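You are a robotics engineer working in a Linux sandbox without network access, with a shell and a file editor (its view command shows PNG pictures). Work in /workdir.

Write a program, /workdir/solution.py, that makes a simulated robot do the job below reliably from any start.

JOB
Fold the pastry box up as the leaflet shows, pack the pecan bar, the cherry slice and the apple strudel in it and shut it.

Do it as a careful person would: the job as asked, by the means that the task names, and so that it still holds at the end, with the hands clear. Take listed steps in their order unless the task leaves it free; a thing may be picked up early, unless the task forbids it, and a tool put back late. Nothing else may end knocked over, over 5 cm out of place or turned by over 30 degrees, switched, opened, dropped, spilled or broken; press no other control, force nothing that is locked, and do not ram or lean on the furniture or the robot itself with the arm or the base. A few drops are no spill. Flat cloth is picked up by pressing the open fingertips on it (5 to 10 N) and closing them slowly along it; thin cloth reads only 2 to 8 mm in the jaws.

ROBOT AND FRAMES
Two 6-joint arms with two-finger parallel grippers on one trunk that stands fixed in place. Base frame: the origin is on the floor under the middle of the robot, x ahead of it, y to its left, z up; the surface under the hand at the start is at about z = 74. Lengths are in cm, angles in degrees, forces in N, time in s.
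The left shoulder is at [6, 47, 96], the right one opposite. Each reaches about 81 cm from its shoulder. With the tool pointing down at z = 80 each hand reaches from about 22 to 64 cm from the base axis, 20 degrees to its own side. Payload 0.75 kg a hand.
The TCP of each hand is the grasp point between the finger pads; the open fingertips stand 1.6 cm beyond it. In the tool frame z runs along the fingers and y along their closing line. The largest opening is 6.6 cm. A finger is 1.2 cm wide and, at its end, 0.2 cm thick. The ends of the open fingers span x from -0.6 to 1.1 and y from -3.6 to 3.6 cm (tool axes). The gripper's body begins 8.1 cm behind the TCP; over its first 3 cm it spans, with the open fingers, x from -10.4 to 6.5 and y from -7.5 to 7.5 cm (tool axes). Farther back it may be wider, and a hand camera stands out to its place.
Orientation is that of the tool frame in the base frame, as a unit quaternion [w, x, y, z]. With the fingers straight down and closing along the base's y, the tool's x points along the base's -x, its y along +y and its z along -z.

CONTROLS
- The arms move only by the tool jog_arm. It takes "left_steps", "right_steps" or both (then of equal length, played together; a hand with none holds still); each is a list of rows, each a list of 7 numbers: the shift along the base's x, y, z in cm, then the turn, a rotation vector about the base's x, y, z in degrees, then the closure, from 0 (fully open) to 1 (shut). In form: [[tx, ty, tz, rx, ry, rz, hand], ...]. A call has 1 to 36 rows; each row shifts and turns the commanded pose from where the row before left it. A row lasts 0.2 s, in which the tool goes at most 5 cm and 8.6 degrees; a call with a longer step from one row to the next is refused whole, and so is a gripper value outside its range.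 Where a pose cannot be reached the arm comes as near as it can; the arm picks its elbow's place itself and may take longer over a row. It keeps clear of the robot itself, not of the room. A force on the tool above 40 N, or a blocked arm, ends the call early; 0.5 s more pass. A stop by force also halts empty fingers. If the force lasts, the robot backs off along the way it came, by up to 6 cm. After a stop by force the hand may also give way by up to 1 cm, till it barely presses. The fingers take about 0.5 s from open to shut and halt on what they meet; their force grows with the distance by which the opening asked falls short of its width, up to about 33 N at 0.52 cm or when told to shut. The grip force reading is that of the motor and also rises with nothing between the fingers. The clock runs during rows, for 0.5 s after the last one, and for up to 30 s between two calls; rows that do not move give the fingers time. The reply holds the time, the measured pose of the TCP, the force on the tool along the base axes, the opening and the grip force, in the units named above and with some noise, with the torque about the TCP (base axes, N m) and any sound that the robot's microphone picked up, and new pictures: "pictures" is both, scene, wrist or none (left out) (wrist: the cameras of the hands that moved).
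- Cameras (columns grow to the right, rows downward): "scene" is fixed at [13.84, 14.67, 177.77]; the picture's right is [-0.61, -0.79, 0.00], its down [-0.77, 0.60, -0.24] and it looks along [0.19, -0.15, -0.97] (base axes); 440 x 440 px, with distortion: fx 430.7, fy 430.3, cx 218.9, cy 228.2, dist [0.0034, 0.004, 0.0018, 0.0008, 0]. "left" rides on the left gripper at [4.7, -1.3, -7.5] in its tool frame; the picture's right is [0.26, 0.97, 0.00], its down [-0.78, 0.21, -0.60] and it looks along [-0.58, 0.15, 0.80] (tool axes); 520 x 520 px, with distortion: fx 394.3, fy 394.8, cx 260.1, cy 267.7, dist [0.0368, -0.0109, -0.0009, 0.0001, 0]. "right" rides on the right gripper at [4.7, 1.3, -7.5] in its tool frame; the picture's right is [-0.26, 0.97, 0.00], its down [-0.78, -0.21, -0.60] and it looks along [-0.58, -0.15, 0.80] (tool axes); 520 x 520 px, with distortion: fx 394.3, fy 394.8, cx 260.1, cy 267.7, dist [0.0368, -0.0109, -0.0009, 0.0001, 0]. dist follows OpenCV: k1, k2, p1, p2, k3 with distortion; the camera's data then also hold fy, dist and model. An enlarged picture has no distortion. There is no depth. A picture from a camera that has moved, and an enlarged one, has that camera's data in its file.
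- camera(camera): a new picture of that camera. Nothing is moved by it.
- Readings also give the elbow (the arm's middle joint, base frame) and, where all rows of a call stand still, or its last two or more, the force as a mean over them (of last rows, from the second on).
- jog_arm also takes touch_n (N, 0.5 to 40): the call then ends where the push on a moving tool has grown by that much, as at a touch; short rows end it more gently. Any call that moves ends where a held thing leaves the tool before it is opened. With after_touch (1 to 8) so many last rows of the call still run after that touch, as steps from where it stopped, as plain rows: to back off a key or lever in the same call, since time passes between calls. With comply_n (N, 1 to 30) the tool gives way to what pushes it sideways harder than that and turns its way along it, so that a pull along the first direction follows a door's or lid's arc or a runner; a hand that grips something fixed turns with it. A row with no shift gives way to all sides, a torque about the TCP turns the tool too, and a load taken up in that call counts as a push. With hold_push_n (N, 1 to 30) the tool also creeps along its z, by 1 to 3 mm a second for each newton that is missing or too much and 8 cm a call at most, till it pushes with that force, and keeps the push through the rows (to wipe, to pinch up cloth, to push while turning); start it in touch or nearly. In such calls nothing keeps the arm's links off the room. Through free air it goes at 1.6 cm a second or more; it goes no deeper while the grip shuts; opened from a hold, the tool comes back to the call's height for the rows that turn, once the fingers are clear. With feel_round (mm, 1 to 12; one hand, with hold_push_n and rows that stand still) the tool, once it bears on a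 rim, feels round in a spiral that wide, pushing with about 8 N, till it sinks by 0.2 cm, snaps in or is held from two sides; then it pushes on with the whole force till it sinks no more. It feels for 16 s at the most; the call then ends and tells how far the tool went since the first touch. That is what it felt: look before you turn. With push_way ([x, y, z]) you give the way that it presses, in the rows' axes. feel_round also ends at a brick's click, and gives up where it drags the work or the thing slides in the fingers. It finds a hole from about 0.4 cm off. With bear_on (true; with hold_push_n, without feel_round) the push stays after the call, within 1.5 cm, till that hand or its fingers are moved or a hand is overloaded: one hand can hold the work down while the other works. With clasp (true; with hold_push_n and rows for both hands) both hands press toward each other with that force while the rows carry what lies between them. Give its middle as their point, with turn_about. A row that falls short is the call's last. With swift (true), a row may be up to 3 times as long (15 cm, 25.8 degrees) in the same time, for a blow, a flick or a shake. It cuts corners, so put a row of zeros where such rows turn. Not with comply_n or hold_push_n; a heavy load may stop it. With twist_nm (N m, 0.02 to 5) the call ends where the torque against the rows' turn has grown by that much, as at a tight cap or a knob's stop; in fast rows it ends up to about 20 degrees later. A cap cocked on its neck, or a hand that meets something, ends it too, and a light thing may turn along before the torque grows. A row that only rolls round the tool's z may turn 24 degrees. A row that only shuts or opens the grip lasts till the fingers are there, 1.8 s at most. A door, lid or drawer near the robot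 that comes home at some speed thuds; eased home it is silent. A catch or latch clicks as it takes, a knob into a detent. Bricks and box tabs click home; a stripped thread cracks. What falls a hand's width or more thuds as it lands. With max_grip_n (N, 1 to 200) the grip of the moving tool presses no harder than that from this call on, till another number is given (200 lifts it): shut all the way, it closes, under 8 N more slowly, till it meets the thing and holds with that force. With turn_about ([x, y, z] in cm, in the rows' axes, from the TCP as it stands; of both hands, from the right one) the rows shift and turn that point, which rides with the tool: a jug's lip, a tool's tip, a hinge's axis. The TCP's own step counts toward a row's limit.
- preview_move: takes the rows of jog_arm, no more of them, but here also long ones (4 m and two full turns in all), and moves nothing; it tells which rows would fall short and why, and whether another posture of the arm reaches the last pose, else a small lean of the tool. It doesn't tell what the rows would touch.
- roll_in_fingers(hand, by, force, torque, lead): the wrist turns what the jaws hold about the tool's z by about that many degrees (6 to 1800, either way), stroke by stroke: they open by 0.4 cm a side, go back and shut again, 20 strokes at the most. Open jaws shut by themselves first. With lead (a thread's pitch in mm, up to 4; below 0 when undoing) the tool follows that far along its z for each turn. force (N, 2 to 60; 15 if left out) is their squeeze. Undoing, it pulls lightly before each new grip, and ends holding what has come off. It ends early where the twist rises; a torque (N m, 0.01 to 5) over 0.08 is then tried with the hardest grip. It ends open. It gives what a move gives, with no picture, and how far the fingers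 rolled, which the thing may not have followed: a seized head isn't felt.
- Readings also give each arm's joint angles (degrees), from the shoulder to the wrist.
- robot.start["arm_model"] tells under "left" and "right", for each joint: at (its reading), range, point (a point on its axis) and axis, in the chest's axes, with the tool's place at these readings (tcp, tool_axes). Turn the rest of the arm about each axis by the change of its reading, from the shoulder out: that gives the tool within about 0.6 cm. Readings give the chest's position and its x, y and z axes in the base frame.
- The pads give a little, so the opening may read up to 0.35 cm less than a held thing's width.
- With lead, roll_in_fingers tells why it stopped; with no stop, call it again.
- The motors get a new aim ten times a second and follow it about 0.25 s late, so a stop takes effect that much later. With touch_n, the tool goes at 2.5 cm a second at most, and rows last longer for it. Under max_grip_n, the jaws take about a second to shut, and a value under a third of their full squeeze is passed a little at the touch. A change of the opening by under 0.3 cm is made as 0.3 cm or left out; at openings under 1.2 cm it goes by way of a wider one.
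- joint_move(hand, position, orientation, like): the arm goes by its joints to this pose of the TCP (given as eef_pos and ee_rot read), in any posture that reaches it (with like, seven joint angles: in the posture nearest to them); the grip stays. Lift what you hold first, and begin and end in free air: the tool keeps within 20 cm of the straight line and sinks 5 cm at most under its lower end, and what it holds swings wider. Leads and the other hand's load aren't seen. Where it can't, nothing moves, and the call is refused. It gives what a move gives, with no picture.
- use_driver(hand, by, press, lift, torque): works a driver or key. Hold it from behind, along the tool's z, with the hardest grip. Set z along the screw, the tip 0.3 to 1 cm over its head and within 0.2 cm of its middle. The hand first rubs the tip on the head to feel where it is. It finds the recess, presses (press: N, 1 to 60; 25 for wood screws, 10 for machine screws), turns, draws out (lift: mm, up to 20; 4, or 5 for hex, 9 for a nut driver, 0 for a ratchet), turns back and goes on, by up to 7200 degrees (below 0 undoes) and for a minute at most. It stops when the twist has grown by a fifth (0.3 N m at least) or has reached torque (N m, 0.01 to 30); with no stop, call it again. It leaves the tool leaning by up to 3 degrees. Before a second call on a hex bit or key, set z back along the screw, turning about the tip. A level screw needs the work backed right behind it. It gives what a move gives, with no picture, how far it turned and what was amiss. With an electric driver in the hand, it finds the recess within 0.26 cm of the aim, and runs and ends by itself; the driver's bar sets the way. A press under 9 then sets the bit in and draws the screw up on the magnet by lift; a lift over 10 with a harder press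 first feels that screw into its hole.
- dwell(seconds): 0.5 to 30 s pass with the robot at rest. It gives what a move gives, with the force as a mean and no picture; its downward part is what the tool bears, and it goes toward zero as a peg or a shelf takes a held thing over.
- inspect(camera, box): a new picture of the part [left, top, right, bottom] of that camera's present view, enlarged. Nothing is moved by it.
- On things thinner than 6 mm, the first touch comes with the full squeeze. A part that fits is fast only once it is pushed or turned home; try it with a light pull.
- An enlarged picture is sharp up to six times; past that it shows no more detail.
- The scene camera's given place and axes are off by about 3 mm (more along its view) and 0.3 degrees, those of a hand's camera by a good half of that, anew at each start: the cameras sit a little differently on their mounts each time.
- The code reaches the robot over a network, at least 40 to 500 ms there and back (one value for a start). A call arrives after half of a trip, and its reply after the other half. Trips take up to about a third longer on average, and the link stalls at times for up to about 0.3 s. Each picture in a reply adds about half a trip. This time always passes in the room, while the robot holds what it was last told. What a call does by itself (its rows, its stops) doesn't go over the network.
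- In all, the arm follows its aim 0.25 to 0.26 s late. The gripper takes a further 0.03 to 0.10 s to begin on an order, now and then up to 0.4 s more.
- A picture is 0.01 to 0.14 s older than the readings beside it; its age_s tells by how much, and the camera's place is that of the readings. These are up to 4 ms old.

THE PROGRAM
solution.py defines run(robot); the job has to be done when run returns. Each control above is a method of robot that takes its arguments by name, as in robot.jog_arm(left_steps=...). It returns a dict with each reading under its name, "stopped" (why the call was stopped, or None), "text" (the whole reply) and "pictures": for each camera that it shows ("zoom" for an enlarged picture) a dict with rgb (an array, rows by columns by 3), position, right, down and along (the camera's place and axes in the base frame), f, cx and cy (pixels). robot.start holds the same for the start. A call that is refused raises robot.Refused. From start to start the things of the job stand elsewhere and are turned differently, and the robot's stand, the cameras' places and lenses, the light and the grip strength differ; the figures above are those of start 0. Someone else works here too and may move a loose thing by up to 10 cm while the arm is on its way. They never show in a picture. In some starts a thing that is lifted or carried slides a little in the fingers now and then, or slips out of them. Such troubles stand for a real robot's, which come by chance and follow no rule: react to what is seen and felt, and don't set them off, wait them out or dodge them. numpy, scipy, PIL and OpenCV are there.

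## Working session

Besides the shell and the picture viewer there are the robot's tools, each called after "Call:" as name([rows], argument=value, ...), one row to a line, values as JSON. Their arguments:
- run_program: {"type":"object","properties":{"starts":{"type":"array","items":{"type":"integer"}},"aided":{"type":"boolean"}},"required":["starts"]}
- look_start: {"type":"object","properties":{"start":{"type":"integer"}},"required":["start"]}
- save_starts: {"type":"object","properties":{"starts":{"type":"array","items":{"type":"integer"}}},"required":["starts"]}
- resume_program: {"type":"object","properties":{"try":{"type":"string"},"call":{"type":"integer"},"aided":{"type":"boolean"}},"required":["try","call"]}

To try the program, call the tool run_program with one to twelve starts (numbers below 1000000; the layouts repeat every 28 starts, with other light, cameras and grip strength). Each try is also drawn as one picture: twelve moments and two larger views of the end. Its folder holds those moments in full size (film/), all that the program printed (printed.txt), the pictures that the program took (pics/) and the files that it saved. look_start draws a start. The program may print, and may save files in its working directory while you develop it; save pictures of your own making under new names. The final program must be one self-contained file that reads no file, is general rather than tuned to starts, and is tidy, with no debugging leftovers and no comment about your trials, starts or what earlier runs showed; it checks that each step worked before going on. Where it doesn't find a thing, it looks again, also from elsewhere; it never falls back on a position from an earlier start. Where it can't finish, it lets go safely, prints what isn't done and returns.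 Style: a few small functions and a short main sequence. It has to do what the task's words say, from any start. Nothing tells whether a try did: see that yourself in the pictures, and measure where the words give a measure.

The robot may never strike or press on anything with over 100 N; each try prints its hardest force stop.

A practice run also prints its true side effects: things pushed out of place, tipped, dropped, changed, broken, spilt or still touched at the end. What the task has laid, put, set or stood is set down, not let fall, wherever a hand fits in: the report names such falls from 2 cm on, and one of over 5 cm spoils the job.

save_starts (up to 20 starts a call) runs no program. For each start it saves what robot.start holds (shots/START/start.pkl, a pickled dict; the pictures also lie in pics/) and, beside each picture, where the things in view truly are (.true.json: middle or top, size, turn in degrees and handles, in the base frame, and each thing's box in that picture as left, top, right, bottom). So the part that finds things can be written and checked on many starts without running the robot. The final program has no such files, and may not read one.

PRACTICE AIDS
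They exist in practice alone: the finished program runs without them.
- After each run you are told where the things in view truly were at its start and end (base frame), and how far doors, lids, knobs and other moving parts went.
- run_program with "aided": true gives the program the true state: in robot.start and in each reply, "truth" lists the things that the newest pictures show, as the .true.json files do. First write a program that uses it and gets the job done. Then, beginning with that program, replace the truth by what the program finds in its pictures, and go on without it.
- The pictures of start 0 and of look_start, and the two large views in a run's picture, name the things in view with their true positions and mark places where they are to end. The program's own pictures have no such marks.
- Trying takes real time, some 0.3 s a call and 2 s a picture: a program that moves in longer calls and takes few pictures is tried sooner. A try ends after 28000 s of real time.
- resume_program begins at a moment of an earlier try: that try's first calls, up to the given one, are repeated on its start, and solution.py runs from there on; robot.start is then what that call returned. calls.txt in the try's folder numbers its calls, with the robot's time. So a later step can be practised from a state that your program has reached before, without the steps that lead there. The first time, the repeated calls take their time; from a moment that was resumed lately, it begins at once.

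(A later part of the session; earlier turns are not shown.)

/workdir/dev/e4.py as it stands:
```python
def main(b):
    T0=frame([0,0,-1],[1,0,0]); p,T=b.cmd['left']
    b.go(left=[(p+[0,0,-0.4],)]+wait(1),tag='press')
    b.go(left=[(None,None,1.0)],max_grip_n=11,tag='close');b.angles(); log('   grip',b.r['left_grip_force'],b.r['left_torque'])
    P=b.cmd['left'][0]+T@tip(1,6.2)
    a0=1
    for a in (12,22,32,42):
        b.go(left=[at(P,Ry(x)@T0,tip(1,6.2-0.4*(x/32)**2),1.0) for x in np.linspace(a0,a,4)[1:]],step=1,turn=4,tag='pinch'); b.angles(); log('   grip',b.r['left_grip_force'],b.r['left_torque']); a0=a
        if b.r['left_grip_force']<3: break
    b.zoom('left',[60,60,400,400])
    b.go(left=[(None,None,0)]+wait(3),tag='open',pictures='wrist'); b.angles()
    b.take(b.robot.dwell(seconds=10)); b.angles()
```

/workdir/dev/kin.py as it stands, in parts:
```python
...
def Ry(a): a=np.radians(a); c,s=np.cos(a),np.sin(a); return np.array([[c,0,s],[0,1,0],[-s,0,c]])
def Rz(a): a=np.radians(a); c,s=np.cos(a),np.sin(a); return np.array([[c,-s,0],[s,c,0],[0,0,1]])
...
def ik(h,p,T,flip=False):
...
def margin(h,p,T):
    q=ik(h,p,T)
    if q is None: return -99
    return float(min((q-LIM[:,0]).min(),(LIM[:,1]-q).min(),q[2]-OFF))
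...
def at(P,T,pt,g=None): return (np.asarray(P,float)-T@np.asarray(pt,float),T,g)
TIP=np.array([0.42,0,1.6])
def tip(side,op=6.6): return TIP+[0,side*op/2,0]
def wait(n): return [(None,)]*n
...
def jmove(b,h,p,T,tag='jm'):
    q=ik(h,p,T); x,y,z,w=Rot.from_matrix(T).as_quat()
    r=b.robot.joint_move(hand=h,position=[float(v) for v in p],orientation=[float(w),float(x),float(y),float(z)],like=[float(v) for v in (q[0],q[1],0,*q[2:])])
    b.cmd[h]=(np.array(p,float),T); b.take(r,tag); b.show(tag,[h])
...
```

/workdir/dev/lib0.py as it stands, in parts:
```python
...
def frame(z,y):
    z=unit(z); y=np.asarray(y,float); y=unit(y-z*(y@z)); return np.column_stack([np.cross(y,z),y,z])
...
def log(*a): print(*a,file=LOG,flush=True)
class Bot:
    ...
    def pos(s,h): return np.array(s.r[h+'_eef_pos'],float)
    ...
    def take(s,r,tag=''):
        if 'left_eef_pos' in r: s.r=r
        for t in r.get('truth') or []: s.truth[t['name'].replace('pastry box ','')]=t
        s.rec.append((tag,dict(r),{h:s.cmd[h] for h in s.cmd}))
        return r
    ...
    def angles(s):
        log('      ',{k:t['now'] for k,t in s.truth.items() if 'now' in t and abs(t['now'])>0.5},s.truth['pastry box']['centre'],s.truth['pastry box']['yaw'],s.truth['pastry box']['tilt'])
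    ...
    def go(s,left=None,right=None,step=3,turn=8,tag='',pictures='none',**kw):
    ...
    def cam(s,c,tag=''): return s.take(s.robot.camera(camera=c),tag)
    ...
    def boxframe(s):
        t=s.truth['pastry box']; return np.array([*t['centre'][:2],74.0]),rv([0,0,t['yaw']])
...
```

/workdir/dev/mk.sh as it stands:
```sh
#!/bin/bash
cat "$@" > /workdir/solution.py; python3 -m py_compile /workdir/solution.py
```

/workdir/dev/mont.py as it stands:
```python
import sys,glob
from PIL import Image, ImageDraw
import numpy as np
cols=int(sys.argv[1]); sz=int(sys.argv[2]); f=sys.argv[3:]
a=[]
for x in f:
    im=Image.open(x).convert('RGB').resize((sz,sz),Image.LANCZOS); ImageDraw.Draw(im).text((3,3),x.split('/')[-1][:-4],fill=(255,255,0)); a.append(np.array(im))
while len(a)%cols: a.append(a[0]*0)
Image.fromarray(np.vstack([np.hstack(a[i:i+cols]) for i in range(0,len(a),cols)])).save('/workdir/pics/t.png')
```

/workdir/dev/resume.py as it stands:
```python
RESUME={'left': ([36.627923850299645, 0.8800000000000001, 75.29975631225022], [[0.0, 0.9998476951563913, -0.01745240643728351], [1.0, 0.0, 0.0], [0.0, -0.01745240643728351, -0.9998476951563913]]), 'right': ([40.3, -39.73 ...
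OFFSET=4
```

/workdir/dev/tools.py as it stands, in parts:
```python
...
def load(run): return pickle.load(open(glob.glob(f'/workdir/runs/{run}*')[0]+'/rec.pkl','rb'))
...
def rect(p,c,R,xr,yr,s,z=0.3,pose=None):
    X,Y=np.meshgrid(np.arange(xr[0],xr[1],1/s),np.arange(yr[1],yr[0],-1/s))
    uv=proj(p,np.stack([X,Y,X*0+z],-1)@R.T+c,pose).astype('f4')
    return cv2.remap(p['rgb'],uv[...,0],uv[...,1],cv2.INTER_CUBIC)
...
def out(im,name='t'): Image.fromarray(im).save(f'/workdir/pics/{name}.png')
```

```bash
cd /workdir/dev; cat > t.py <<'E'
exec(open('/workdir/dev/tools.py').read())
half=[(0,-18.4),(7.85,-18.4),(8.15,-13.4),(8.55,-13.4),(8.73,-14.4),(11.72,-14.4),(12.72,-12.4),(12.9,-8.6),(12.9,8.6),(12.72,11.8),(11.72,13.8),(8,13.8),(11.65,18.1),(11.65,28.1),(8,29.5),(7.5,30.2),(6.3,33.9),(0,33.9)]
out_=np.array(half+[(-x,y) for x,y in half[::-1]])
ims=[]
for s in range(28):
    st=pickle.load(open(f'/workdir/shots/{s}/start.pkl','rb'))
    th={}
    for f in glob.glob(f'/workdir/shots/{s}/pics/*.true.json'):
        for t in json.load(open(f))['things']: th[t['name']]=t
    sc=2.2; xr=(10,100); yr=(-65,65)
    im=rect(st['pictures']['scene'],np.array([0,0,74.]),np.eye(3),xr,yr,sc,z=0).copy()
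    px=lambda P:np.round(np.stack([(P[...,0]-xr[0])*sc,(yr[1]-P[...,1])*sc],-1)).astype('i4')
    b=th.get('pastry box'); t=th.get('baking tray')
    if b: cv2.polylines(im,[px(out_@Rz(b['yaw'])[:2,:2].T+b['centre'][:2])],True,(0,255,0))
    if t: cv2.polylines(im,[px(np.array([[-12,-8],[12,-8],[12,8],[-12,8]])@Rz(t['yaw'])[:2,:2].T+t['centre'][:2])],True,(255,0,0))
    for y in (47,-47): cv2.circle(im,tuple(map(int,px(np.array([6,y])))),int(58*sc),(0,200,255))
    cv2.putText(im,str(s),(3,14),0,.5,(255,255,0))
    ims.append(im); print(s,b and (b['centre'][:2],b['yaw']),t and (t['centre'][:2],t['yaw']),[k for k in th if not k.startswith('pastry') and k not in('baking tray','pecan bar','cherry slice','apple strudel')])
out(np.vstack([np.hstack(ims[i:i+7]) for i in range(0,28,7)]))
E
python3 t.py
```

```text
0 ([35.0, 13.6], 14.0) None []
1 ([47.7, 18.9], 6.0) None []
2 ([39.3, 11.8], -11.0) ([36.6, -23.2], 166.0) []
3 ([40.9, 9.1], -43.0) ([51.9, -31.7], -138.0) []
4 ([31.2, 8.5], -6.0) ([49.8, -24.6], 4.0) []
5 ([41.4, 11.9], -32.0) ([47.3, -30.4], -165.0) []
6 ([31.8, 20.1], 21.0) ([38.9, -17.2], 12.0) []
7 ([50.9, 16.6], 3.0) ([59.7, -18.8], 57.0) []
8 ([46.2, 12.1], 19.0) None []
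9 ([30.5, 15.8], -11.0) ([44.6, -26.9], -46.0) []
10 ([43.9, -1.4], -16.0) ([42.1, -33.3], -24.0) []
11 ([35.3, 18.9], -12.0) ([32.3, -24.1], -162.0) []
12 ([46.0, 18.5], -2.0) ([37.5, -16.1], 134.0) []
13 ([33.3, 20.6], 25.0) ([32.9, -15.7], -119.0) []
14 ([35.8, 18.8], -17.0) ([31.8, -21.7], -156.0) []
15 ([40.1, 19.1], 15.0) None []
16 ([47.1, 17.1], -10.0) ([52.5, -26.8], -53.0) []
17 ([46.7, 4.0], 13.0) ([47.6, -28.1], 30.0) []
18 ([46.8, 10.8], -16.0) ([35.8, -22.0], 14.0) []
19 ([36.5, 18.1], -6.0) ([42.2, -11.4], -15.0) []
20 ([44.8, 4.4], -11.0) ([32.9, -34.6], 114.0) []
21 ([50.7, 11.6], -6.0) ([47.1, -23.5], -126.0) []
22 ([46.6, 20.1], 27.0) ([46.0, -21.5], -15.0) []
23 ([33.5, 3.5], 16.0) ([37.4, -33.0], -127.0) []
24 ([49.0, 17.8], -20.0) ([47.9, -25.9], 117.0) []
25 ([36.2, 15.9], 14.0) ([50.7, -20.1], -90.0) []
26 ([46.4, 1.3], 0.0) ([49.5, -28.5], 163.0) []
27 ([30.4, 7.1], -17.0) ([37.0, -41.0], -23.0) []
```

View /workdir/pics/t.png

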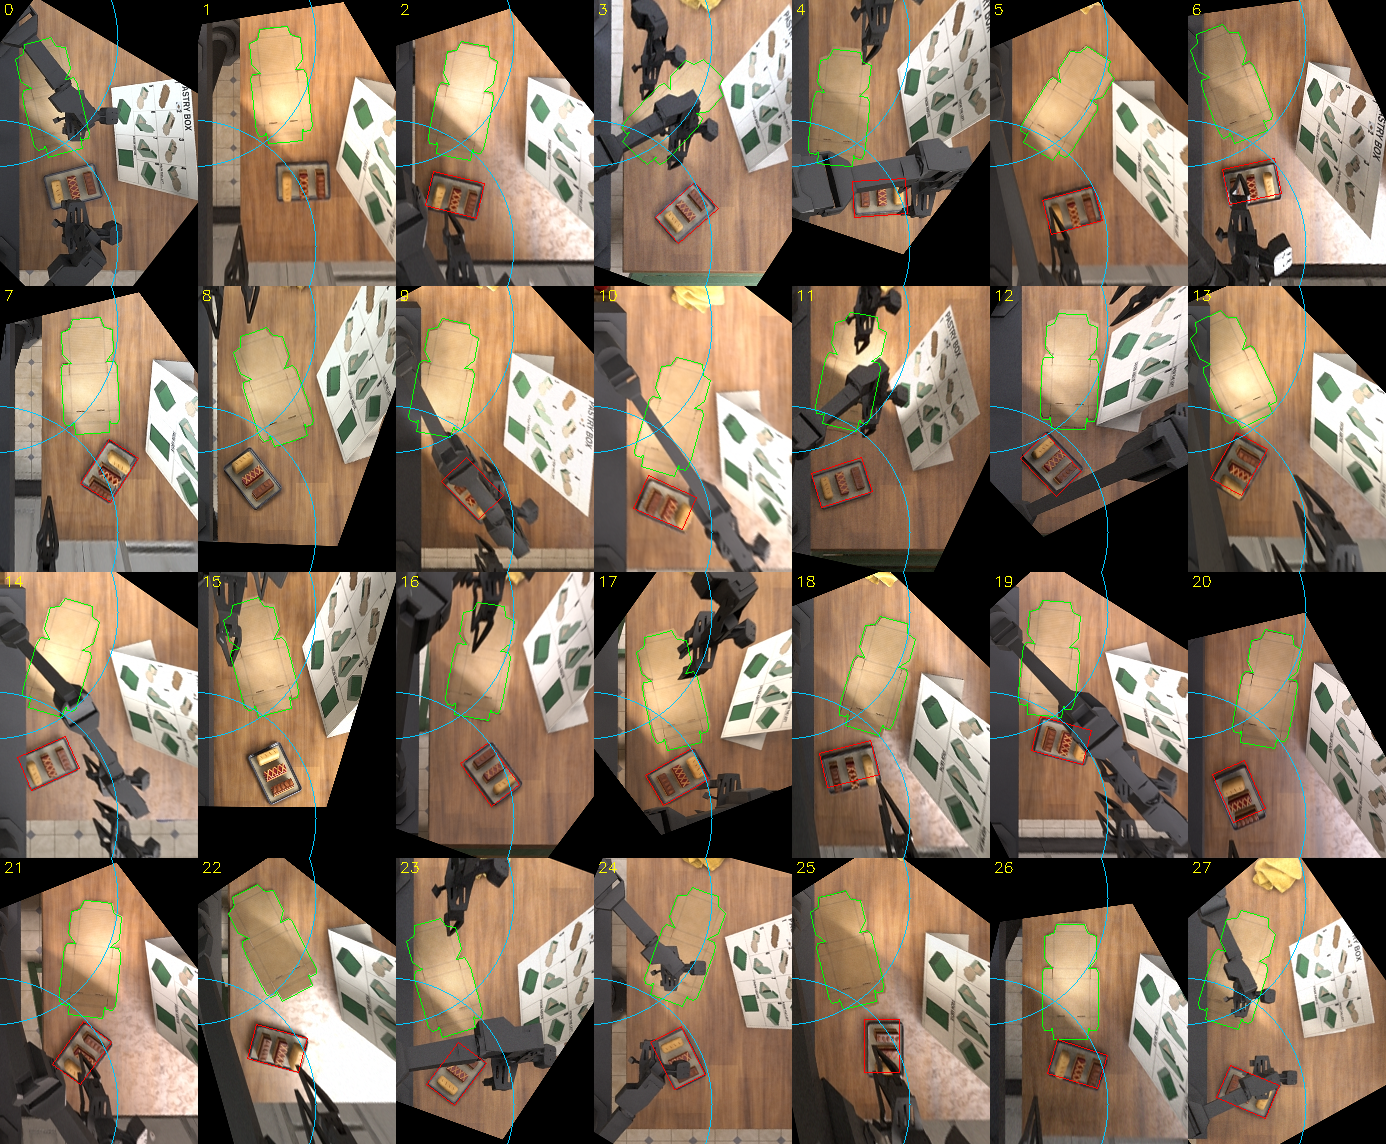

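```bash
cd /workdir/dev; cat > e4.py <<'E'
def main(b):
    T0=frame([0,0,-1],[1,0,0]); p,T=b.cmd['left']
    b.go(left=[(p+[-1,16,0.3],)]+wait(1),step=1.5,tag='drag'); b.angles()
    p=b.pos('left'); p[2]=b.cmd['left'][0][2]-0.6
    b.go(left=[(p,)]+wait(1),tag='press')
    P=b.cmd['left'][0]+T@tip(1,6.5)
    def st(): b.angles(); log('   grip',b.r['left_grip_force'],b.r['left_torque'])
    for a in (3,2,1,0,-1,-2):
        b.go(left=[at(P,Ry(a)@T0,tip(1,6.5))]+wait(1),tag=f'lev{a}'); st()
        if b.r['left_torque'][1]>0.1: break
    a0=a+1
    w=6.5
    for top in (18,30,30,30):
        b.go(left=[at(P,Ry(a0)@T0,tip(1,6.5),0)]+wait(1),tag='back',turn=5); st()
        b.go(left=[(None,None,1.0)],max_grip_n=10,tag='close'); st(); w=b.r['left_opening']
        if w<2: break
        for x in np.linspace(a0,top,3)[1:]:
            b.go(left=[at(P,Ry(x)@T0,tip(1,w),1.0)],step=1,turn=4,tag='rock'); st(); w=b.r['left_opening']
        b.go(left=[at(P,Ry(top)@T0,tip(1,6.5),0)]+wait(1),tag='open',pictures='wrist'); st()
    b.take(b.robot.dwell(seconds=20)); b.angles()
E
./mk.sh lib0.py kin.py resume.py e4.py
```

```text
(no output)
```

Call:
resume_program(try="016_start26", call=4, aided=true)

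```text
start 26: the program ran to its end; ended at 89 s after 28 calls; force stops 0; side effects: bake box is still touched; picture: runs/020_start26/film.png
truly, at the start (base frame, cm): pastry box middle [46.4, 1.3, 74.1], turned 0.0 degrees; pecan bar middle [56.6, -30.7, 75.6], turned 162.0 degrees; pastry box inside top [46.4, 1.5, 74.3], turned 0.0 degrees; cherry slice middle [49.5, -28.5, 75.5], turned 162.0 degrees; apple strudel middle [42.4, -26.4, 75.8], turned 160.0 degrees; pastry box left side middle [35.7, 1.3, 74.1], turned to 0.0 degrees (shut 90.0, open 0.0); pastry box left back ear middle [35.8, 12.4, 74.1], turned to 0.0 degrees (shut 90.0, open 0.0); pastry box back wall middle [46.4, 12.5, 74.1], turned to -0.0 degrees (shut 90.0, open 0.0); pastry box left front ear middle [35.8, -10.1, 74.1], turned to -0.0 degrees (shut 90.0, open 0.0); pastry box left lid wing middle [36.7, 23.5, 74.1], turned to 0.0 degrees (shut 90.0, open 0.0); pastry box front wall middle [46.4, -9.8, 74.1], turned to -0.0 degrees (shut 90.0, open 0.0); baking tray middle [49.5, -28.5, 74.5], turned 163.0 degrees; pastry box wall top middle [46.4, -12.4, 74.1], turned to -0.0 degrees (shut 90.0, open 0.0); pastry box lid middle [46.4, 23.2, 74.1], turned to 0.0 degrees (shut 90.0, open 0.0); pastry box right side middle [57.1, 1.3, 74.1], turned to 0.0 degrees (shut 90.0, open 0.0); pastry box inner wall middle [46.4, -15.0, 74.1], turned to -0.0 degrees (shut 90.0, open 0.0)
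truly, at the end (base frame, cm): pastry box middle [44.6, 13.1, 74.1], turned -11.0 degrees; pecan bar middle [56.7, -30.8, 75.6], turned 163.0 degrees; pastry box inside top [44.6, 13.3, 74.3], turned -11.0 degrees; cherry slice middle [49.6, -28.7, 75.5], turned 163.0 degrees; apple strudel middle [42.5, -26.5, 75.8], turned 160.0 degrees; pastry box left side middle [34.1, 15.1, 74.2], turned to 0.1 degrees (shut 90.0, open 0.0); pastry box left back ear middle [36.1, 26.0, 74.2], turned to 0.1 degrees (shut 90.0, open 0.0); pastry box left front ear middle [32.0, 3.8, 74.2], turned to 0.1 degrees (shut 90.0, open 0.0); pastry box back wall middle [46.6, 24.1, 74.2], turned to 0.1 degrees (shut 90.0, open 0.0); pastry box front wall middle [42.5, 2.1, 74.2], turned to 0.1 degrees (shut 90.0, open 0.0); pastry box wall top middle [42.0, -0.4, 74.2], turned to 0.0 degrees (shut 90.0, open 0.0); pastry box inner wall middle [41.6, -2.9, 74.2], turned to 0.0 degrees (shut 90.0, open 0.0); pastry box right side middle [55.0, 11.2, 74.2], turned to 0.1 degrees (shut 90.0, open 0.0); pastry box left lid wing middle [39.1, 36.6, 74.2], turned to 0.0 degrees (shut 90.0, open 0.0); pastry box right back ear middle [57.1, 22.1, 74.2], turned to 0.1 degrees (shut 90.0, open 0.0); pastry box right front ear middle [52.9, -0.1, 74.2], turned to 0.0 degrees (shut 90.0, open 0.0)
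truly, parts that move: pastry box left side turns from 90 (shut) to 0 (open) degrees: 0 at the start, 0 to 12.2 on the way, 0.1 at the end; pastry box left back ear turns from 90 (shut) to 0 (open) degrees: 0 at the start, 0 to 0.1 on the way, 0.1 at the end; pastry box back wall turns from 90 (shut) to 0 (open) degrees: -0 at the start, -0 to 0.1 on the way, 0.1 at the end; pastry box left front ear turns from 90 (shut) to 0 (open) degrees: -0 at the start, -0 to 0.1 on the way, 0.1 at the end; pastry box left lid wing turns from 90 (shut) to 0 (open) degrees: 0 at the start, 0 to 0 on the way, 0 at the end; pastry box front wall turns from 90 (shut) to 0 (open) degrees: -0 at the start, -0 to 0.1 on the way, 0.1 at the end; pastry box wall top turns from 90 (shut) to 0 (open) degrees: -0 at the start, -0 to -0 on the way, 0 at the end; pastry box lid turns from 90 (shut) to 0 (open) degrees: 0 at the start, 0 to 0 on the way, -0 at the end
```

```bash
cd /workdir/dev; cat > last.sh <<'E'
#!/bin/bash
d=$(ls -d /workdir/runs/* | tail -1); echo $d; cut -c1-${W:-200} $d/log.txt | tail -n ${N:-200}; tail -5 $d/printed.txt
f=$(ls $d/pics/*.png | tail -n ${3:-20}); [ -n "$f" ] && python3 /workdir/dev/mont.py ${1:-5} ${2:-320} $f
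E
./last.sh 4 360 4
```

```text
/workdir/runs/020_start26
  5 drag       t=10.1 l pos [35.19 15.48 75.96] err [-0.44 -1.4   0.36] rerr [-0.8 -0.4 -2.4] F [4.1, -9.3, 10.3] op 6.6 
       {} [45.1, 13.3, 74.1] -8.0 0
  6 press      t=11.2 l pos [35.22 15.32 75.95] err [ 0.03 -0.16  0.95] rerr [-0.5 -0.4  0.2] F [-10.0, 10.6, 23.5] op 6.5 
  7 lev3       t=12.3 l pos [35.25 15.27 76.07] err [ 0.   -0.21  0.96] rerr [-0.6 -0.9  0.3] F [-9.0, 8.6, 22.3] op 6.53 
       {} [45.1, 13.3, 74.1] -8.0 0
   grip 0.0 [-0.07, -0.85, 0.06]
  8 lev2       t=13.5 l pos [35.27 15.26 76.05] err [ 0.05 -0.22  0.99] rerr [-0.4 -0.1  0.3] F [-5.2, 5.2, 23.9] op 6.5 
       {} [45.1, 13.3, 74.1] -8.0 0
   grip 0.1 [0.16, -0.38, 0.11]
  9 lev1       t=14.6 l pos [35.3  15.23 75.96] err [ 0.11 -0.25  0.96] rerr [-0.4 -0.3  0.7] F [-3.8, 3.7, 25.9] op 6.45 
       {} [45.1, 13.2, 74.1] -8.0 0
   grip 0.1 [0.21, -0.58, 0.17]
 10 lev0       t=15.8 l pos [35.31 15.19 75.86] err [ 0.15 -0.29  0.92] rerr [-0.4 -0.4  1. ] F [-4.6, 2.7, 24.4] op 6.47 
       {} [45.2, 13.2, 74.1] -8.0 0
   grip 0.1 [0.24, -0.52, 0.28]
 11 lev-1      t=16.9 l pos [35.36 15.1  75.87] err [ 0.23 -0.38  0.98] rerr [-0.3  0.  -0.3] F [-1.6, 1.6, 25.4] op 6.6 
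       {} [45.3, 13.1, 74.2] -8.0 0
   grip 0.0 [0.27, 1.18, -0.05]
 12 back       t=18.1 l pos [35.37 15.1  75.87] err [ 0.21 -0.38  0.93] rerr [-0.5 -0.6 -0.3] F [-5.8, 7.2, 21.5] op 6.6 
       {} [45.3, 13.1, 74.1] -8.0 0
   grip 0.1 [-0.06, -0.27, -0.11]
 13 close      t=23.8 l pos [35.47 15.07 75.86] err [ 0.31 -0.41  0.92] rerr [-0.7 -0.7 -0.3] F [-4.7, 5.6, 22.2] op 6.14 
       {} [45.1, 13.1, 74.1] -8.0 0
   grip 8.9 [0.06, -0.75, -0.13]
 14 rock       t=25.6 l pos [35.74 14.84 76.43] err [ 0.11 -0.64  1.03] rerr [-0.7 -1.1 -0.7] F [-7.0, 6.8, 21.6] op 6.06 
       {'left side': 12.2} [45.2, 13.1, 74.1] -8.0 0
   grip 8.0 [-0.1, -1.01, -0.07]
 15 rock       t=27.5 l pos [36.67 14.77 76.71] err [ 0.65 -0.71  0.91] rerr [-1.5 -1.5 -0.6] F [0.1, -0.5, 15.2] op 4.24 
       {} [44.9, 13.2, 74.1] -8.0 0
   grip 0.1 [-0.06, -0.61, -0.16]
 16 open       t=29.2 l pos [35.72 14.77 77.02] err [-0.1  -0.71  1.15] rerr [-0.7 -0.4  0. ] F [-0.6, 0.3, 26.8] op 6.34 
       {} [44.9, 13.2, 74.1] -8.0 0
   grip 0.0 [0.27, -0.44, -0.04]
 17 back       t=31.1 l pos [35.17 15.04 75.89] err [ 0.01 -0.44  0.95] rerr [-0.5 -0.2  0.8] F [-3.5, 2.8, 24.9] op 6.45 
       {} [45.0, 13.1, 74.1] -8.0 0
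   grip 0.1 [0.23, -0.52, 0.23]
 18 close      t=36.8 l pos [35.34 15.06 75.88] err [ 0.18 -0.42  0.94] rerr [-0.6 -0.5  0.6] F [-3.3, 1.9, 22.7] op 6.11 
       {} [45.1, 13.1, 74.1] -8.0 0
   grip 7.6 [0.27, -0.28, 0.11]
 19 rock       t=38.8 l pos [36.37 14.77 76.64] err [ 0.5  -0.71  0.96] rerr [-1.3 -1.4 -0.3] F [-1.0, -0.6, 17.1] op 4.73 
       {} [44.9, 13.1, 74.1] -9.0 0
   grip 0.1 [0.03, -0.37, -0.1]
 20 rock       t=40.3 l pos [37.45 14.97 76.67] err [ 0.29 -0.51  0.76] rerr [-1.6 -1.  -0.3] F [-1.3, -0.9, 14.0] op 2.18 
       {} [44.3, 13.5, 74.1] -9.0 0
   grip 0.1 [-0.07, -0.42, 0.0]
 21 open       t=41.9 l pos [36.02 14.84 77.64] err [-0.38 -0.64  1.29] rerr [-0.3  0.4 -0.2] F [-1.5, 1.0, 27.6] op 6.27 
       {} [44.6, 13.4, 74.1] -9.0 0
   grip 0.1 [0.32, -0.27, -0.02]
 22 back       t=44.2 l pos [35.22 15.03 75.88] err [ 0.06 -0.45  0.94] rerr [-0.7 -0.4  1.3] F [-5.6, 3.3, 26.0] op 6.47 
       {} [45.2, 13.0, 74.1] -9.0 0
   grip 0.0 [0.22, -0.52, 0.25]
 23 close      t=49.9 l pos [35.47 15.05 75.89] err [ 0.31 -0.43  0.95] rerr [-0.6 -0.8  0.6] F [-4.9, 5.4, 20.4] op 6.03 
       {} [45.2, 13.0, 74.1] -9.0 0
   grip 9.0 [-0.13, -0.58, 0.15]
 24 rock       t=52.2 l pos [36.62 14.81 76.57] err [ 0.71 -0.67  0.9 ] rerr [-1.4 -1.4 -0.1] F [1.1, -0.1, 16.6] op 4.08 
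       {} [45.0, 13.1, 74.1] -9.0 0
   grip 1.4 [-0.01, -0.59, -0.21]
 25 rock       t=53.8 l pos [37.79 14.85 76.54] err [ 0.35 -0.63  0.79] rerr [-1.3 -0.9 -0.1] F [-0.9, -0.8, 16.2] op 1.53 
       {} [44.4, 13.3, 74.1] -9.0 0
   grip 0.0 [-0.05, -0.35, -0.03]
 26 open       t=54.9 l pos [36.09 14.66 77.65] err [-0.31 -0.82  1.3 ] rerr [-0.5  0.4 -0.1] F [-0.6, -0.1, 27.7] op 6.27 
       {} [44.7, 13.2, 74.1] -9.0 0
   grip 0.2 [0.31, -0.3, -0.13]
 27 back       t=57.1 l pos [35.16 14.95 75.91] err [-0.   -0.53  0.97] rerr [-0.7 -0.2  1.1] F [-5.4, 3.2, 26.5] op 6.45 
       {} [45.2, 12.9, 74.1] -9.0 0
   grip 0.0 [0.23, -0.47, 0.3]
 28 close      t=62.9 l pos [35.41 14.97 75.88] err [ 0.25 -0.51  0.94] rerr [-0.9 -0.7  0.8] F [-7.2, 5.5, 22.3] op 5.95 
       {} [45.2, 12.8, 74.1] -10.0 0
   grip 9.1 [-0.1, -0.82, 0.12]
 29 rock       t=65.1 l pos [36.52 14.78 76.57] err [ 0.57 -0.7   0.91] rerr [-1.4 -1.4 -0.5] F [2.4, -2.5, 17.0] op 4.11 
       {} [44.9, 12.9, 74.1] -10.0 0
   grip 0.2 [0.11, -0.22, -0.14]
 30 rock       t=66.7 l pos [37.63 14.91 76.53] err [ 0.2  -0.57  0.77] rerr [-1.5 -1.2  0.1] F [-0.3, -1.3, 15.8] op 1.59 
       {} [44.3, 13.2, 74.1] -10.0 0
   grip 0.0 [-0.07, -0.39, -0.05]
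 31 open       t=68.3 l pos [35.76 14.84 77.63] err [-0.64 -0.64  1.28] rerr [0.  0.7 0. ] F [-7.9, 4.6, 30.1] op 6.21 
       {} [44.4, 13.2, 74.1] -10.0 0
   grip 0.1 [0.21, -0.62, 0.02]
       {} [44.6, 13.1, 74.1] -11.0 0
```

```bash
cd /workdir/dev; cat > e5.py <<'E'
def main(b):
    c,R=b.boxframe(); W=lambda x,y,z: c+R@[x,y,z]
    def view(P,z,y,tag):
        T=R@frame(z,y); p=at(W(*P),T,TIP)[0]
        m=margin('left',p,T); log(tag,m,ik('left',p,T))
        if m<2: return
        up=b.cmd['left'][0].copy()
        if up[2]<84: b.go(left=[(up+[0,0,8],)])
        hi=p.copy(); hi[2]=max(p[2],86)
        jmove(b,'left',hi,T)
        b.go(left=[(p,)]+wait(1),pictures='wrist',tag=tag)
    view((-14,8,26),[0,0,-1],[0,1,0],'over1')
    view((0,22,26),[0,0,-1],[-1,0,0],'over2')
    view((0,12,26),[0,0.4,-1],[-1,0,0],'over3')
    view((0,-4,26),[0,0,-1],[1,0,0],'over4')
    for z in (8,2):
        view((-9.8,0,z),[0,0,-1],[-1,0,0],'left')
        view((9.8,0,z),[0,0,-1],[-1,0,0],'right')
        view((0,-15.5,z),[0,0,-1],[0,1,0],'inner')
        view((0,31,z),[0,0,-1],[0,1,0],'flap')
    view((-9,23,2),[0,0,-1],[-1,0,0],'wing')
    view((-9.8,0,2),[0,0,-1],[1,0,0],'left2')
    b.cam('scene')
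E
./mk.sh lib0.py kin.py e5.py
```

```text
(no output)
```

Call:
run_program(starts=[2,22,15], aided=true)

```text
start 2: the program ran to its end; ended at 67 s after 38 calls; force stops 0; side effects: none; picture: runs/021_start2/film.png
truly, at the start (base frame, cm): pastry box middle [39.3, 11.8, 74.1], turned -11.0 degrees; pecan bar middle [43.8, -25.0, 75.6], turned 165.0 degrees; pastry box inside top [39.3, 11.9, 74.3], turned -11.0 degrees; cherry slice middle [36.6, -23.2, 75.5], turned 165.0 degrees; apple strudel middle [29.5, -21.4, 75.8], turned 163.0 degrees; baking tray middle [36.6, -23.2, 74.5], turned 166.0 degrees; pastry box left front ear middle [26.7, 2.6, 74.1], turned to -0.0 degrees (shut 90.0, open 0.0); pastry box left side middle [28.8, 13.8, 74.1], turned to 0.0 degrees (shut 90.0, open 0.0); pastry box front wall middle [37.2, 0.8, 74.1], turned to -0.0 degrees (shut 90.0, open 0.0); pastry box wall top middle [36.7, -1.7, 74.1], turned to -0.0 degrees (shut 90.0, open 0.0); pastry box inner wall middle [36.2, -4.2, 74.1], turned to -0.0 degrees (shut 90.0, open 0.0); pastry box left back ear middle [31.0, 24.7, 74.1], turned to 0.0 degrees (shut 90.0, open 0.0); pastry box right front ear middle [47.6, -1.5, 74.1], turned to -0.0 degrees (shut 90.0, open 0.0); pastry box back wall middle [41.4, 22.7, 74.1], turned to -0.0 degrees (shut 90.0, open 0.0); pastry box right side middle [49.8, 9.7, 74.1], turned to 0.0 degrees (shut 90.0, open 0.0); pastry box right back ear middle [51.9, 20.7, 74.1], turned to 0.0 degrees (shut 90.0, open 0.0)
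truly, at the end (base frame, cm): pastry box middle [39.3, 11.8, 74.1], turned -11.0 degrees; pecan bar middle [43.8, -25.0, 75.6], turned 165.0 degrees; pastry box inside top [39.3, 11.9, 74.3], turned -11.0 degrees; cherry slice middle [36.6, -23.2, 75.5], turned 165.0 degrees; apple strudel middle [29.5, -21.4, 75.8], turned 163.0 degrees; pastry box left side middle [28.8, 13.8, 74.1], turned to 0.0 degrees (shut 90.0, open 0.0); pastry box left back ear middle [31.0, 24.7, 74.1], turned to 0.0 degrees (shut 90.0, open 0.0); pastry box left front ear middle [26.7, 2.6, 74.1], turned to -0.0 degrees (shut 90.0, open 0.0); pastry box back wall middle [41.4, 22.7, 74.1], turned to -0.0 degrees (shut 90.0, open 0.0); pastry box front wall middle [37.2, 0.8, 74.1], turned to -0.0 degrees (shut 90.0, open 0.0); pastry box wall top middle [36.7, -1.7, 74.1], turned to -0.0 degrees (shut 90.0, open 0.0); pastry box inner wall middle [36.2, -4.2, 74.1], turned to -0.0 degrees (shut 90.0, open 0.0); pastry box right side middle [49.8, 9.7, 74.1], turned to 0.0 degrees (shut 90.0, open 0.0); pastry box left lid wing middle [34.0, 35.3, 74.1], turned to 0.0 degrees (shut 90.0, open 0.0); pastry box right back ear middle [51.9, 20.7, 74.1], turned to 0.0 degrees (shut 90.0, open 0.0); pastry box right front ear middle [47.6, -1.5, 74.1], turned to -0.0 degrees (shut 90.0, open 0.0)
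truly, parts that move: pastry box left front ear turns from 90 (shut) to 0 (open) degrees: -0 at the start, -0 to -0 on the way, -0 at the end; pastry box left side turns from 90 (shut) to 0 (open) degrees: 0 at the start, 0 to 0 on the way, 0 at the end; pastry box front wall turns from 90 (shut) to 0 (open) degrees: -0 at the start, -0 to -0 on the way, -0 at the end; pastry box wall top turns from 90 (shut) to 0 (open) degrees: -0 at the start, -0 to -0 on the way, -0 at the end; pastry box inner wall turns from 90 (shut) to 0 (open) degrees: -0 at the start, -0 to -0 on the way, -0 at the end; pastry box left back ear turns from 90 (shut) to 0 (open) degrees: 0 at the start, 0 to 0 on the way, 0 at the end; pastry box right front ear turns from 90 (shut) to 0 (open) degrees: -0 at the start, -0 to -0 on the way, -0 at the end; pastry box back wall turns from 90 (shut) to 0 (open) degrees: -0 at the start, -0 to -0 on the way, -0 at the end

start 22: the program ran to its end; ended at 49 s after 32 calls; force stops 0; side effects: none; picture: runs/021_start22/film.png
truly, at the start (base frame, cm): pastry box middle [46.6, 20.1, 74.1], turned 27.0 degrees; pecan bar middle [38.8, -19.6, 75.6], turned -16.0 degrees; pastry box inside top [46.5, 20.2, 74.3], turned 27.0 degrees; cherry slice middle [46.0, -21.5, 75.5], turned -16.0 degrees; apple strudel middle [53.1, -23.5, 75.8], turned -18.0 degrees; baking tray middle [46.0, -21.5, 74.5], turned -15.0 degrees; pastry box left side middle [37.1, 15.2, 74.1], turned to 0.0 degrees (shut 90.0, open 0.0); pastry box left back ear middle [32.0, 25.1, 74.1], turned to 0.0 degrees (shut 90.0, open 0.0); pastry box left front ear middle [42.4, 5.0, 74.1], turned to -0.0 degrees (shut 90.0, open 0.0); pastry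 box back wall middle [41.4, 30.0, 74.1], turned to -0.0 degrees (shut 90.0, open 0.0); pastry box front wall middle [51.7, 10.2, 74.1], turned to -0.0 degrees (shut 90.0, open 0.0); pastry box wall top middle [52.9, 7.9, 74.1], turned to -0.0 degrees (shut 90.0, open 0.0); pastry box left lid wing middle [27.8, 35.3, 74.1], turned to 0.0 degrees (shut 90.0, open 0.0); pastry box inner wall middle [54.1, 5.6, 74.1], turned to -0.0 degrees (shut 90.0, open 0.0); pastry box lid middle [36.5, 39.5, 74.1], turned to 0.0 degrees (shut 90.0, open 0.0); pastry box right side middle [56.0, 25.0, 74.1], turned to 0.0 degrees (shut 90.0, open 0.0)
truly, at the end (base frame, cm): pastry box middle [46.6, 20.1, 74.1], turned 27.0 degrees; pecan bar middle [38.8, -19.6, 75.6], turned -16.0 degrees; pastry box inside top [46.5, 20.2, 74.3], turned 27.0 degrees; cherry slice middle [46.0, -21.5, 75.5], turned -16.0 degrees; apple strudel middle [53.1, -23.5, 75.8], turned -18.0 degrees; pastry box left side middle [37.1, 15.2, 74.1], turned to 0.0 degrees (shut 90.0, open 0.0); pastry box left back ear middle [32.0, 25.1, 74.1], turned to 0.0 degrees (shut 90.0, open 0.0); pastry box left front ear middle [42.4, 5.0, 74.1], turned to -0.0 degrees (shut 90.0, open 0.0); pastry box back wall middle [41.4, 30.0, 74.1], turned to -0.0 degrees (shut 90.0, open 0.0); pastry box front wall middle [51.7, 10.2, 74.1], turned to -0.0 degrees (shut 90.0, open 0.0); pastry box wall top middle [52.9, 7.9, 74.1], turned to -0.0 degrees (shut 90.0, open 0.0); pastry box inner wall middle [54.1, 5.6, 74.1], turned to -0.0 degrees (shut 90.0, open 0.0); pastry box right side middle [56.0, 25.0, 74.1], turned to 0.0 degrees (shut 90.0, open 0.0); pastry box left lid wing middle [27.8, 35.3, 74.1], turned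 to 0.0 degrees (shut 90.0, open 0.0); pastry box right back ear middle [50.9, 34.8, 74.1], turned to 0.0 degrees (shut 90.0, open 0.0); pastry box right front ear middle [61.3, 14.8, 74.1], turned to -0.0 degrees (shut 90.0, open 0.0)
truly, parts that move: pastry box left side turns from 90 (shut) to 0 (open) degrees: 0 at the start, 0 to 0 on the way, 0 at the end; pastry box left back ear turns from 90 (shut) to 0 (open) degrees: 0 at the start, 0 to 0 on the way, 0 at the end; pastry box left front ear turns from 90 (shut) to 0 (open) degrees: -0 at the start, -0 to -0 on the way, -0 at the end; pastry box back wall turns from 90 (shut) to 0 (open) degrees: -0 at the start, -0 to -0 on the way, -0 at the end; pastry box front wall turns from 90 (shut) to 0 (open) degrees: -0 at the start, -0 to -0 on the way, -0 at the end; pastry box wall top turns from 90 (shut) to 0 (open) degrees: -0 at the start, -0 to -0 on the way, -0 at the end; pastry box left lid wing turns from 90 (shut) to 0 (open) degrees: 0 at the start, 0 to 0 on the way, 0 at the end; pastry box inner wall turns from 90 (shut) to 0 (open) degrees: -0 at the start, -0 to -0 on the way, -0 at the end

start 15: the program ran to its end; ended at 66 s after 38 calls; force stops 0; side effects: none; picture: runs/021_start15/film.png
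truly, at the start (base frame, cm): pastry box middle [40.1, 19.1, 74.1], turned 15.0 degrees; pecan bar middle [47.5, -34.0, 75.6], turned 115.0 degrees; pastry box inside top [40.1, 19.3, 74.3], turned 15.0 degrees; cherry slice middle [44.4, -27.3, 75.5], turned 115.0 degrees; apple strudel middle [41.2, -20.6, 75.8], turned 113.0 degrees; pastry box front wall middle [42.9, 8.3, 74.1], turned to -0.0 degrees (shut 90.0, open 0.0); pastry box left side middle [29.8, 16.4, 74.1], turned to 0.0 degrees (shut 90.0, open 0.0); pastry box wall top middle [43.6, 5.8, 74.1], turned to -0.0 degrees (shut 90.0, open 0.0); pastry box left front ear middle [32.7, 5.4, 74.1], turned to -0.0 degrees (shut 90.0, open 0.0); pastry box inner wall middle [44.2, 3.3, 74.1], turned to -0.0 degrees (shut 90.0, open 0.0); pastry box right side middle [50.4, 21.8, 74.1], turned to 0.0 degrees (shut 90.0, open 0.0); pastry box back wall middle [37.3, 29.9, 74.1], turned to -0.0 degrees (shut 90.0, open 0.0); pastry box right front ear middle [53.3, 10.7, 74.1], turned to -0.0 degrees (shut 90.0, open 0.0); pastry box left back ear middle [27.0, 27.2, 74.1], turned to 0.0 degrees (shut 90.0, open 0.0); pastry box right back ear middle [47.6, 32.5, 74.1], turned to 0.0 degrees (shut 90.0, open 0.0); pastry box lid middle [34.6, 40.2, 74.1], turned to 0.0 degrees (shut 90.0, open 0.0)
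truly, at the end (base frame, cm): pastry box middle [40.1, 19.1, 74.1], turned 15.0 degrees; pecan bar middle [47.5, -34.0, 75.6], turned 115.0 degrees; pastry box inside top [40.1, 19.3, 74.3], turned 15.0 degrees; cherry slice middle [44.4, -27.3, 75.5], turned 115.0 degrees; apple strudel middle [41.2, -20.6, 75.8], turned 113.0 degrees; pastry box left side middle [29.8, 16.4, 74.1], turned to 0.0 degrees (shut 90.0, open 0.0); pastry box left front ear middle [32.7, 5.4, 74.1], turned to -0.0 degrees (shut 90.0, open 0.0); pastry box front wall middle [42.9, 8.3, 74.1], turned to -0.0 degrees (shut 90.0, open 0.0); pastry box back wall middle [37.3, 29.9, 74.1], turned to -0.0 degrees (shut 90.0, open 0.0); pastry box wall top middle [43.6, 5.8, 74.1], turned to -0.0 degrees (shut 90.0, open 0.0); pastry box inner wall middle [44.2, 3.3, 74.1], turned to -0.0 degrees (shut 90.0, open 0.0); pastry box right side middle [50.4, 21.8, 74.1], turned to 0.0 degrees (shut 90.0, open 0.0); pastry box right front ear middle [53.3, 10.7, 74.1], turned to -0.0 degrees (shut 90.0, open 0.0); pastry box right back ear middle [47.6, 32.5, 74.1], turned to 0.0 degrees (shut 90.0, open 0.0); pastry box lid middle [34.6, 40.2, 74.1], turned to 0.0 degrees (shut 90.0, open 0.0); pastry box right lid wing middle [43.9, 43.0, 74.1], turned to 0.0 degrees (shut 90.0, open 0.0)
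truly, parts that move: pastry box front wall turns from 90 (shut) to 0 (open) degrees: -0 at the start, -0 to -0 on the way, -0 at the end; pastry box left side turns from 90 (shut) to 0 (open) degrees: 0 at the start, 0 to 0 on the way, 0 at the end; pastry box wall top turns from 90 (shut) to 0 (open) degrees: -0 at the start, -0 to -0 on the way, -0 at the end; pastry box left front ear turns from 90 (shut) to 0 (open) degrees: -0 at the start, -0 to -0 on the way, -0 at the end; pastry box inner wall turns from 90 (shut) to 0 (open) degrees: -0 at the start, -0 to -0 on the way, -0 at the end; pastry box right side turns from 90 (shut) to 0 (open) degrees: 0 at the start, 0 to 0 on the way, 0 at the end; pastry box back wall turns from 90 (shut) to 0 (open) degrees: -0 at the start, -0 to -0 on the way, -0 at the end; pastry box right front ear turns from 90 (shut) to 0 (open) degrees: -0 at the start, -0 to -0 on the way, -0 at the end
```

```bash
cd /workdir/dev; grep -v '^ ' ../runs/021*/log.txt; grep -v '^ ' ../runs/022*/log.txt; python3 mont.py 6 300 $(ls ../runs/021*/pics/*left.png | tail -n +2 ) $(ls ../runs/022*/pics/*left.png | tail -n +2 )
```

```text
../runs/021_start15/log.txt:over1 45.56588503168369 [ 51.4   -9.95 109.51  -0.    80.43  66.4 ]
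../runs/021_start15/log.txt:over2 45.571107998168614 [ 12.44 -12.44 112.01  -0.    80.43 117.44]
../runs/021_start15/log.txt:over3 27.429939925745998 [ 35.69   9.59  88.79 -13.77  98.57 140.66]
../runs/021_start15/log.txt:over4 34.73205145447636 [ 42.39  24.1   64.64  -0.    91.27 -32.61]
../runs/021_start15/log.txt:left 19.23750488384411 [ 50.76  18.95 109.92  -0.    51.13 155.76]
../runs/021_start15/log.txt:right 32.794264949658285 [ 29.87  37.21  77.77  -0.    65.03 134.87]
../runs/021_start15/log.txt:inner 15.320470327070339 [47.99 54.68 44.62 -0.   80.7  62.99]
../runs/021_start15/log.txt:flap 40.94703369771341 [ -4.65   0.95 137.05  -0.    41.99  10.35]
../runs/021_start15/log.txt:left 19.23750488384414 [ 50.76  26.82 111.67  -0.    41.51 155.76]
../runs/021_start15/log.txt:right 26.919546720837147 [ 29.87  43.08  79.63  -0.    57.29 134.87]
../runs/021_start15/log.txt:inner 10.882938611990483 [47.99 59.12 47.64 -0.   73.24 62.99]
../runs/021_start15/log.txt:flap 38.79464702566236 [ -4.65  12.45 139.21  -0.    28.35  10.35]
../runs/021_start15/log.txt:wing 26.92516974481356 [ 21.47   5.94 151.07  -0.    22.99 126.47]
../runs/021_start15/log.txt:left2 42.204853369171765 [ 51.26  27.8  109.77  -0.    42.44 -23.74]
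../runs/021_start2/log.txt:over1 45.26241180975511 [ 49.03  -5.35 104.61  -0.    80.74  38.03]
../runs/021_start2/log.txt:over2 42.33530295041926 [19.34  7.79 88.55 -0.   83.66 98.34]
../runs/021_start2/log.txt:over3 28.177451921259674 [ 42.16  20.45  72.99 -18.71  97.82 120.44]
../runs/021_start2/log.txt:over4 28.87285657191103 [ 50.62  33.04  49.83  -0.    97.13 -50.38]
../runs/021_start2/log.txt:left 41.82190405353779 [ 54.18  21.66 105.37  -0.    52.97 133.18]
../runs/021_start2/log.txt:right 18.564224277165096 [ 40.45  51.44  50.9   -0.    77.66 119.45]
../runs/021_start2/log.txt:inner 8.871209591785274 [58.66 61.13 31.99 -0.   86.88 47.66]
../runs/021_start2/log.txt:flap 49.34940236553858 [  6.98  20.65 107.08  -0.    52.27  -4.02]
../runs/021_start2/log.txt:left 40.842243431538655 [ 54.18  29.16 107.1   -0.    43.74 133.18]
../runs/021_start2/log.txt:right 13.826734189210882 [ 40.45  56.17  53.53  -0.    70.29 119.45]
../runs/021_start2/log.txt:inner 5.2889891652606025 [58.66 64.71 36.42 -0.   78.87 47.66]
../runs/021_start2/log.txt:flap 41.714282931260236 [  6.98  28.29 108.81  -0.    42.9   -4.02]
../runs/021_start2/log.txt:wing 47.825051253349784 [ 19.93  17.23 130.17  -0.    32.59  98.93]
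../runs/021_start2/log.txt:left2 40.08422436069191 [ 55.03  29.92 105.62  -0.    44.46 -45.97]
../runs/021_start22/log.txt:over1 44.33532263972707 [46.21  0.48 97.86 -0.   81.66 73.21]
../runs/021_start22/log.txt:over2 45.17845489280401 [ 12.82  -8.29 107.79  -0.    80.5  129.82]
../runs/021_start22/log.txt:over3 22.22386902702918 [ 30.79  18.16  76.48 -11.76 103.78 146.83]
../runs/021_start22/log.txt:over4 25.32367947687213 [ 35.9   37.76  41.56  -0.   100.68 -27.1 ]
../runs/021_start22/log.txt:left 13.642481089816414 [ 44.36  27.35  95.54  -0.    57.11 161.36]
../runs/021_start22/log.txt:right 25.1858506282649 [ 24.19  44.81  63.55  -0.    71.63 141.19]
../runs/021_start22/log.txt:inner -99 None
../runs/021_start22/log.txt:flap 41.65627115390242 [ -1.94   1.49 136.34  -0.    42.17  25.06]
../runs/021_start22/log.txt:left 13.642481089816414 [ 44.36  34.17  97.27  -0.    48.57 161.36]
../runs/021_start22/log.txt:right 19.918158691554858 [ 24.19  50.08  65.7   -0.    64.22 141.19]
../runs/021_start22/log.txt:inner -99 None
../runs/021_start22/log.txt:flap 39.52375673667555 [ -1.94  12.84 138.48  -0.    28.69  25.06]
../runs/021_start22/log.txt:wing 33.24967257011539 [ 24.75   9.75 144.2   -0.    26.05 141.75]
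../runs/021_start22/log.txt:left2 34.699883965628096 [ 44.7   35.3   95.03  -0.    49.67 -18.3 ]grep: ../runs/022*/log.txt: No such file or directory
ls: cannot access '../runs/022*/pics/*left.png': No such file or directory
```

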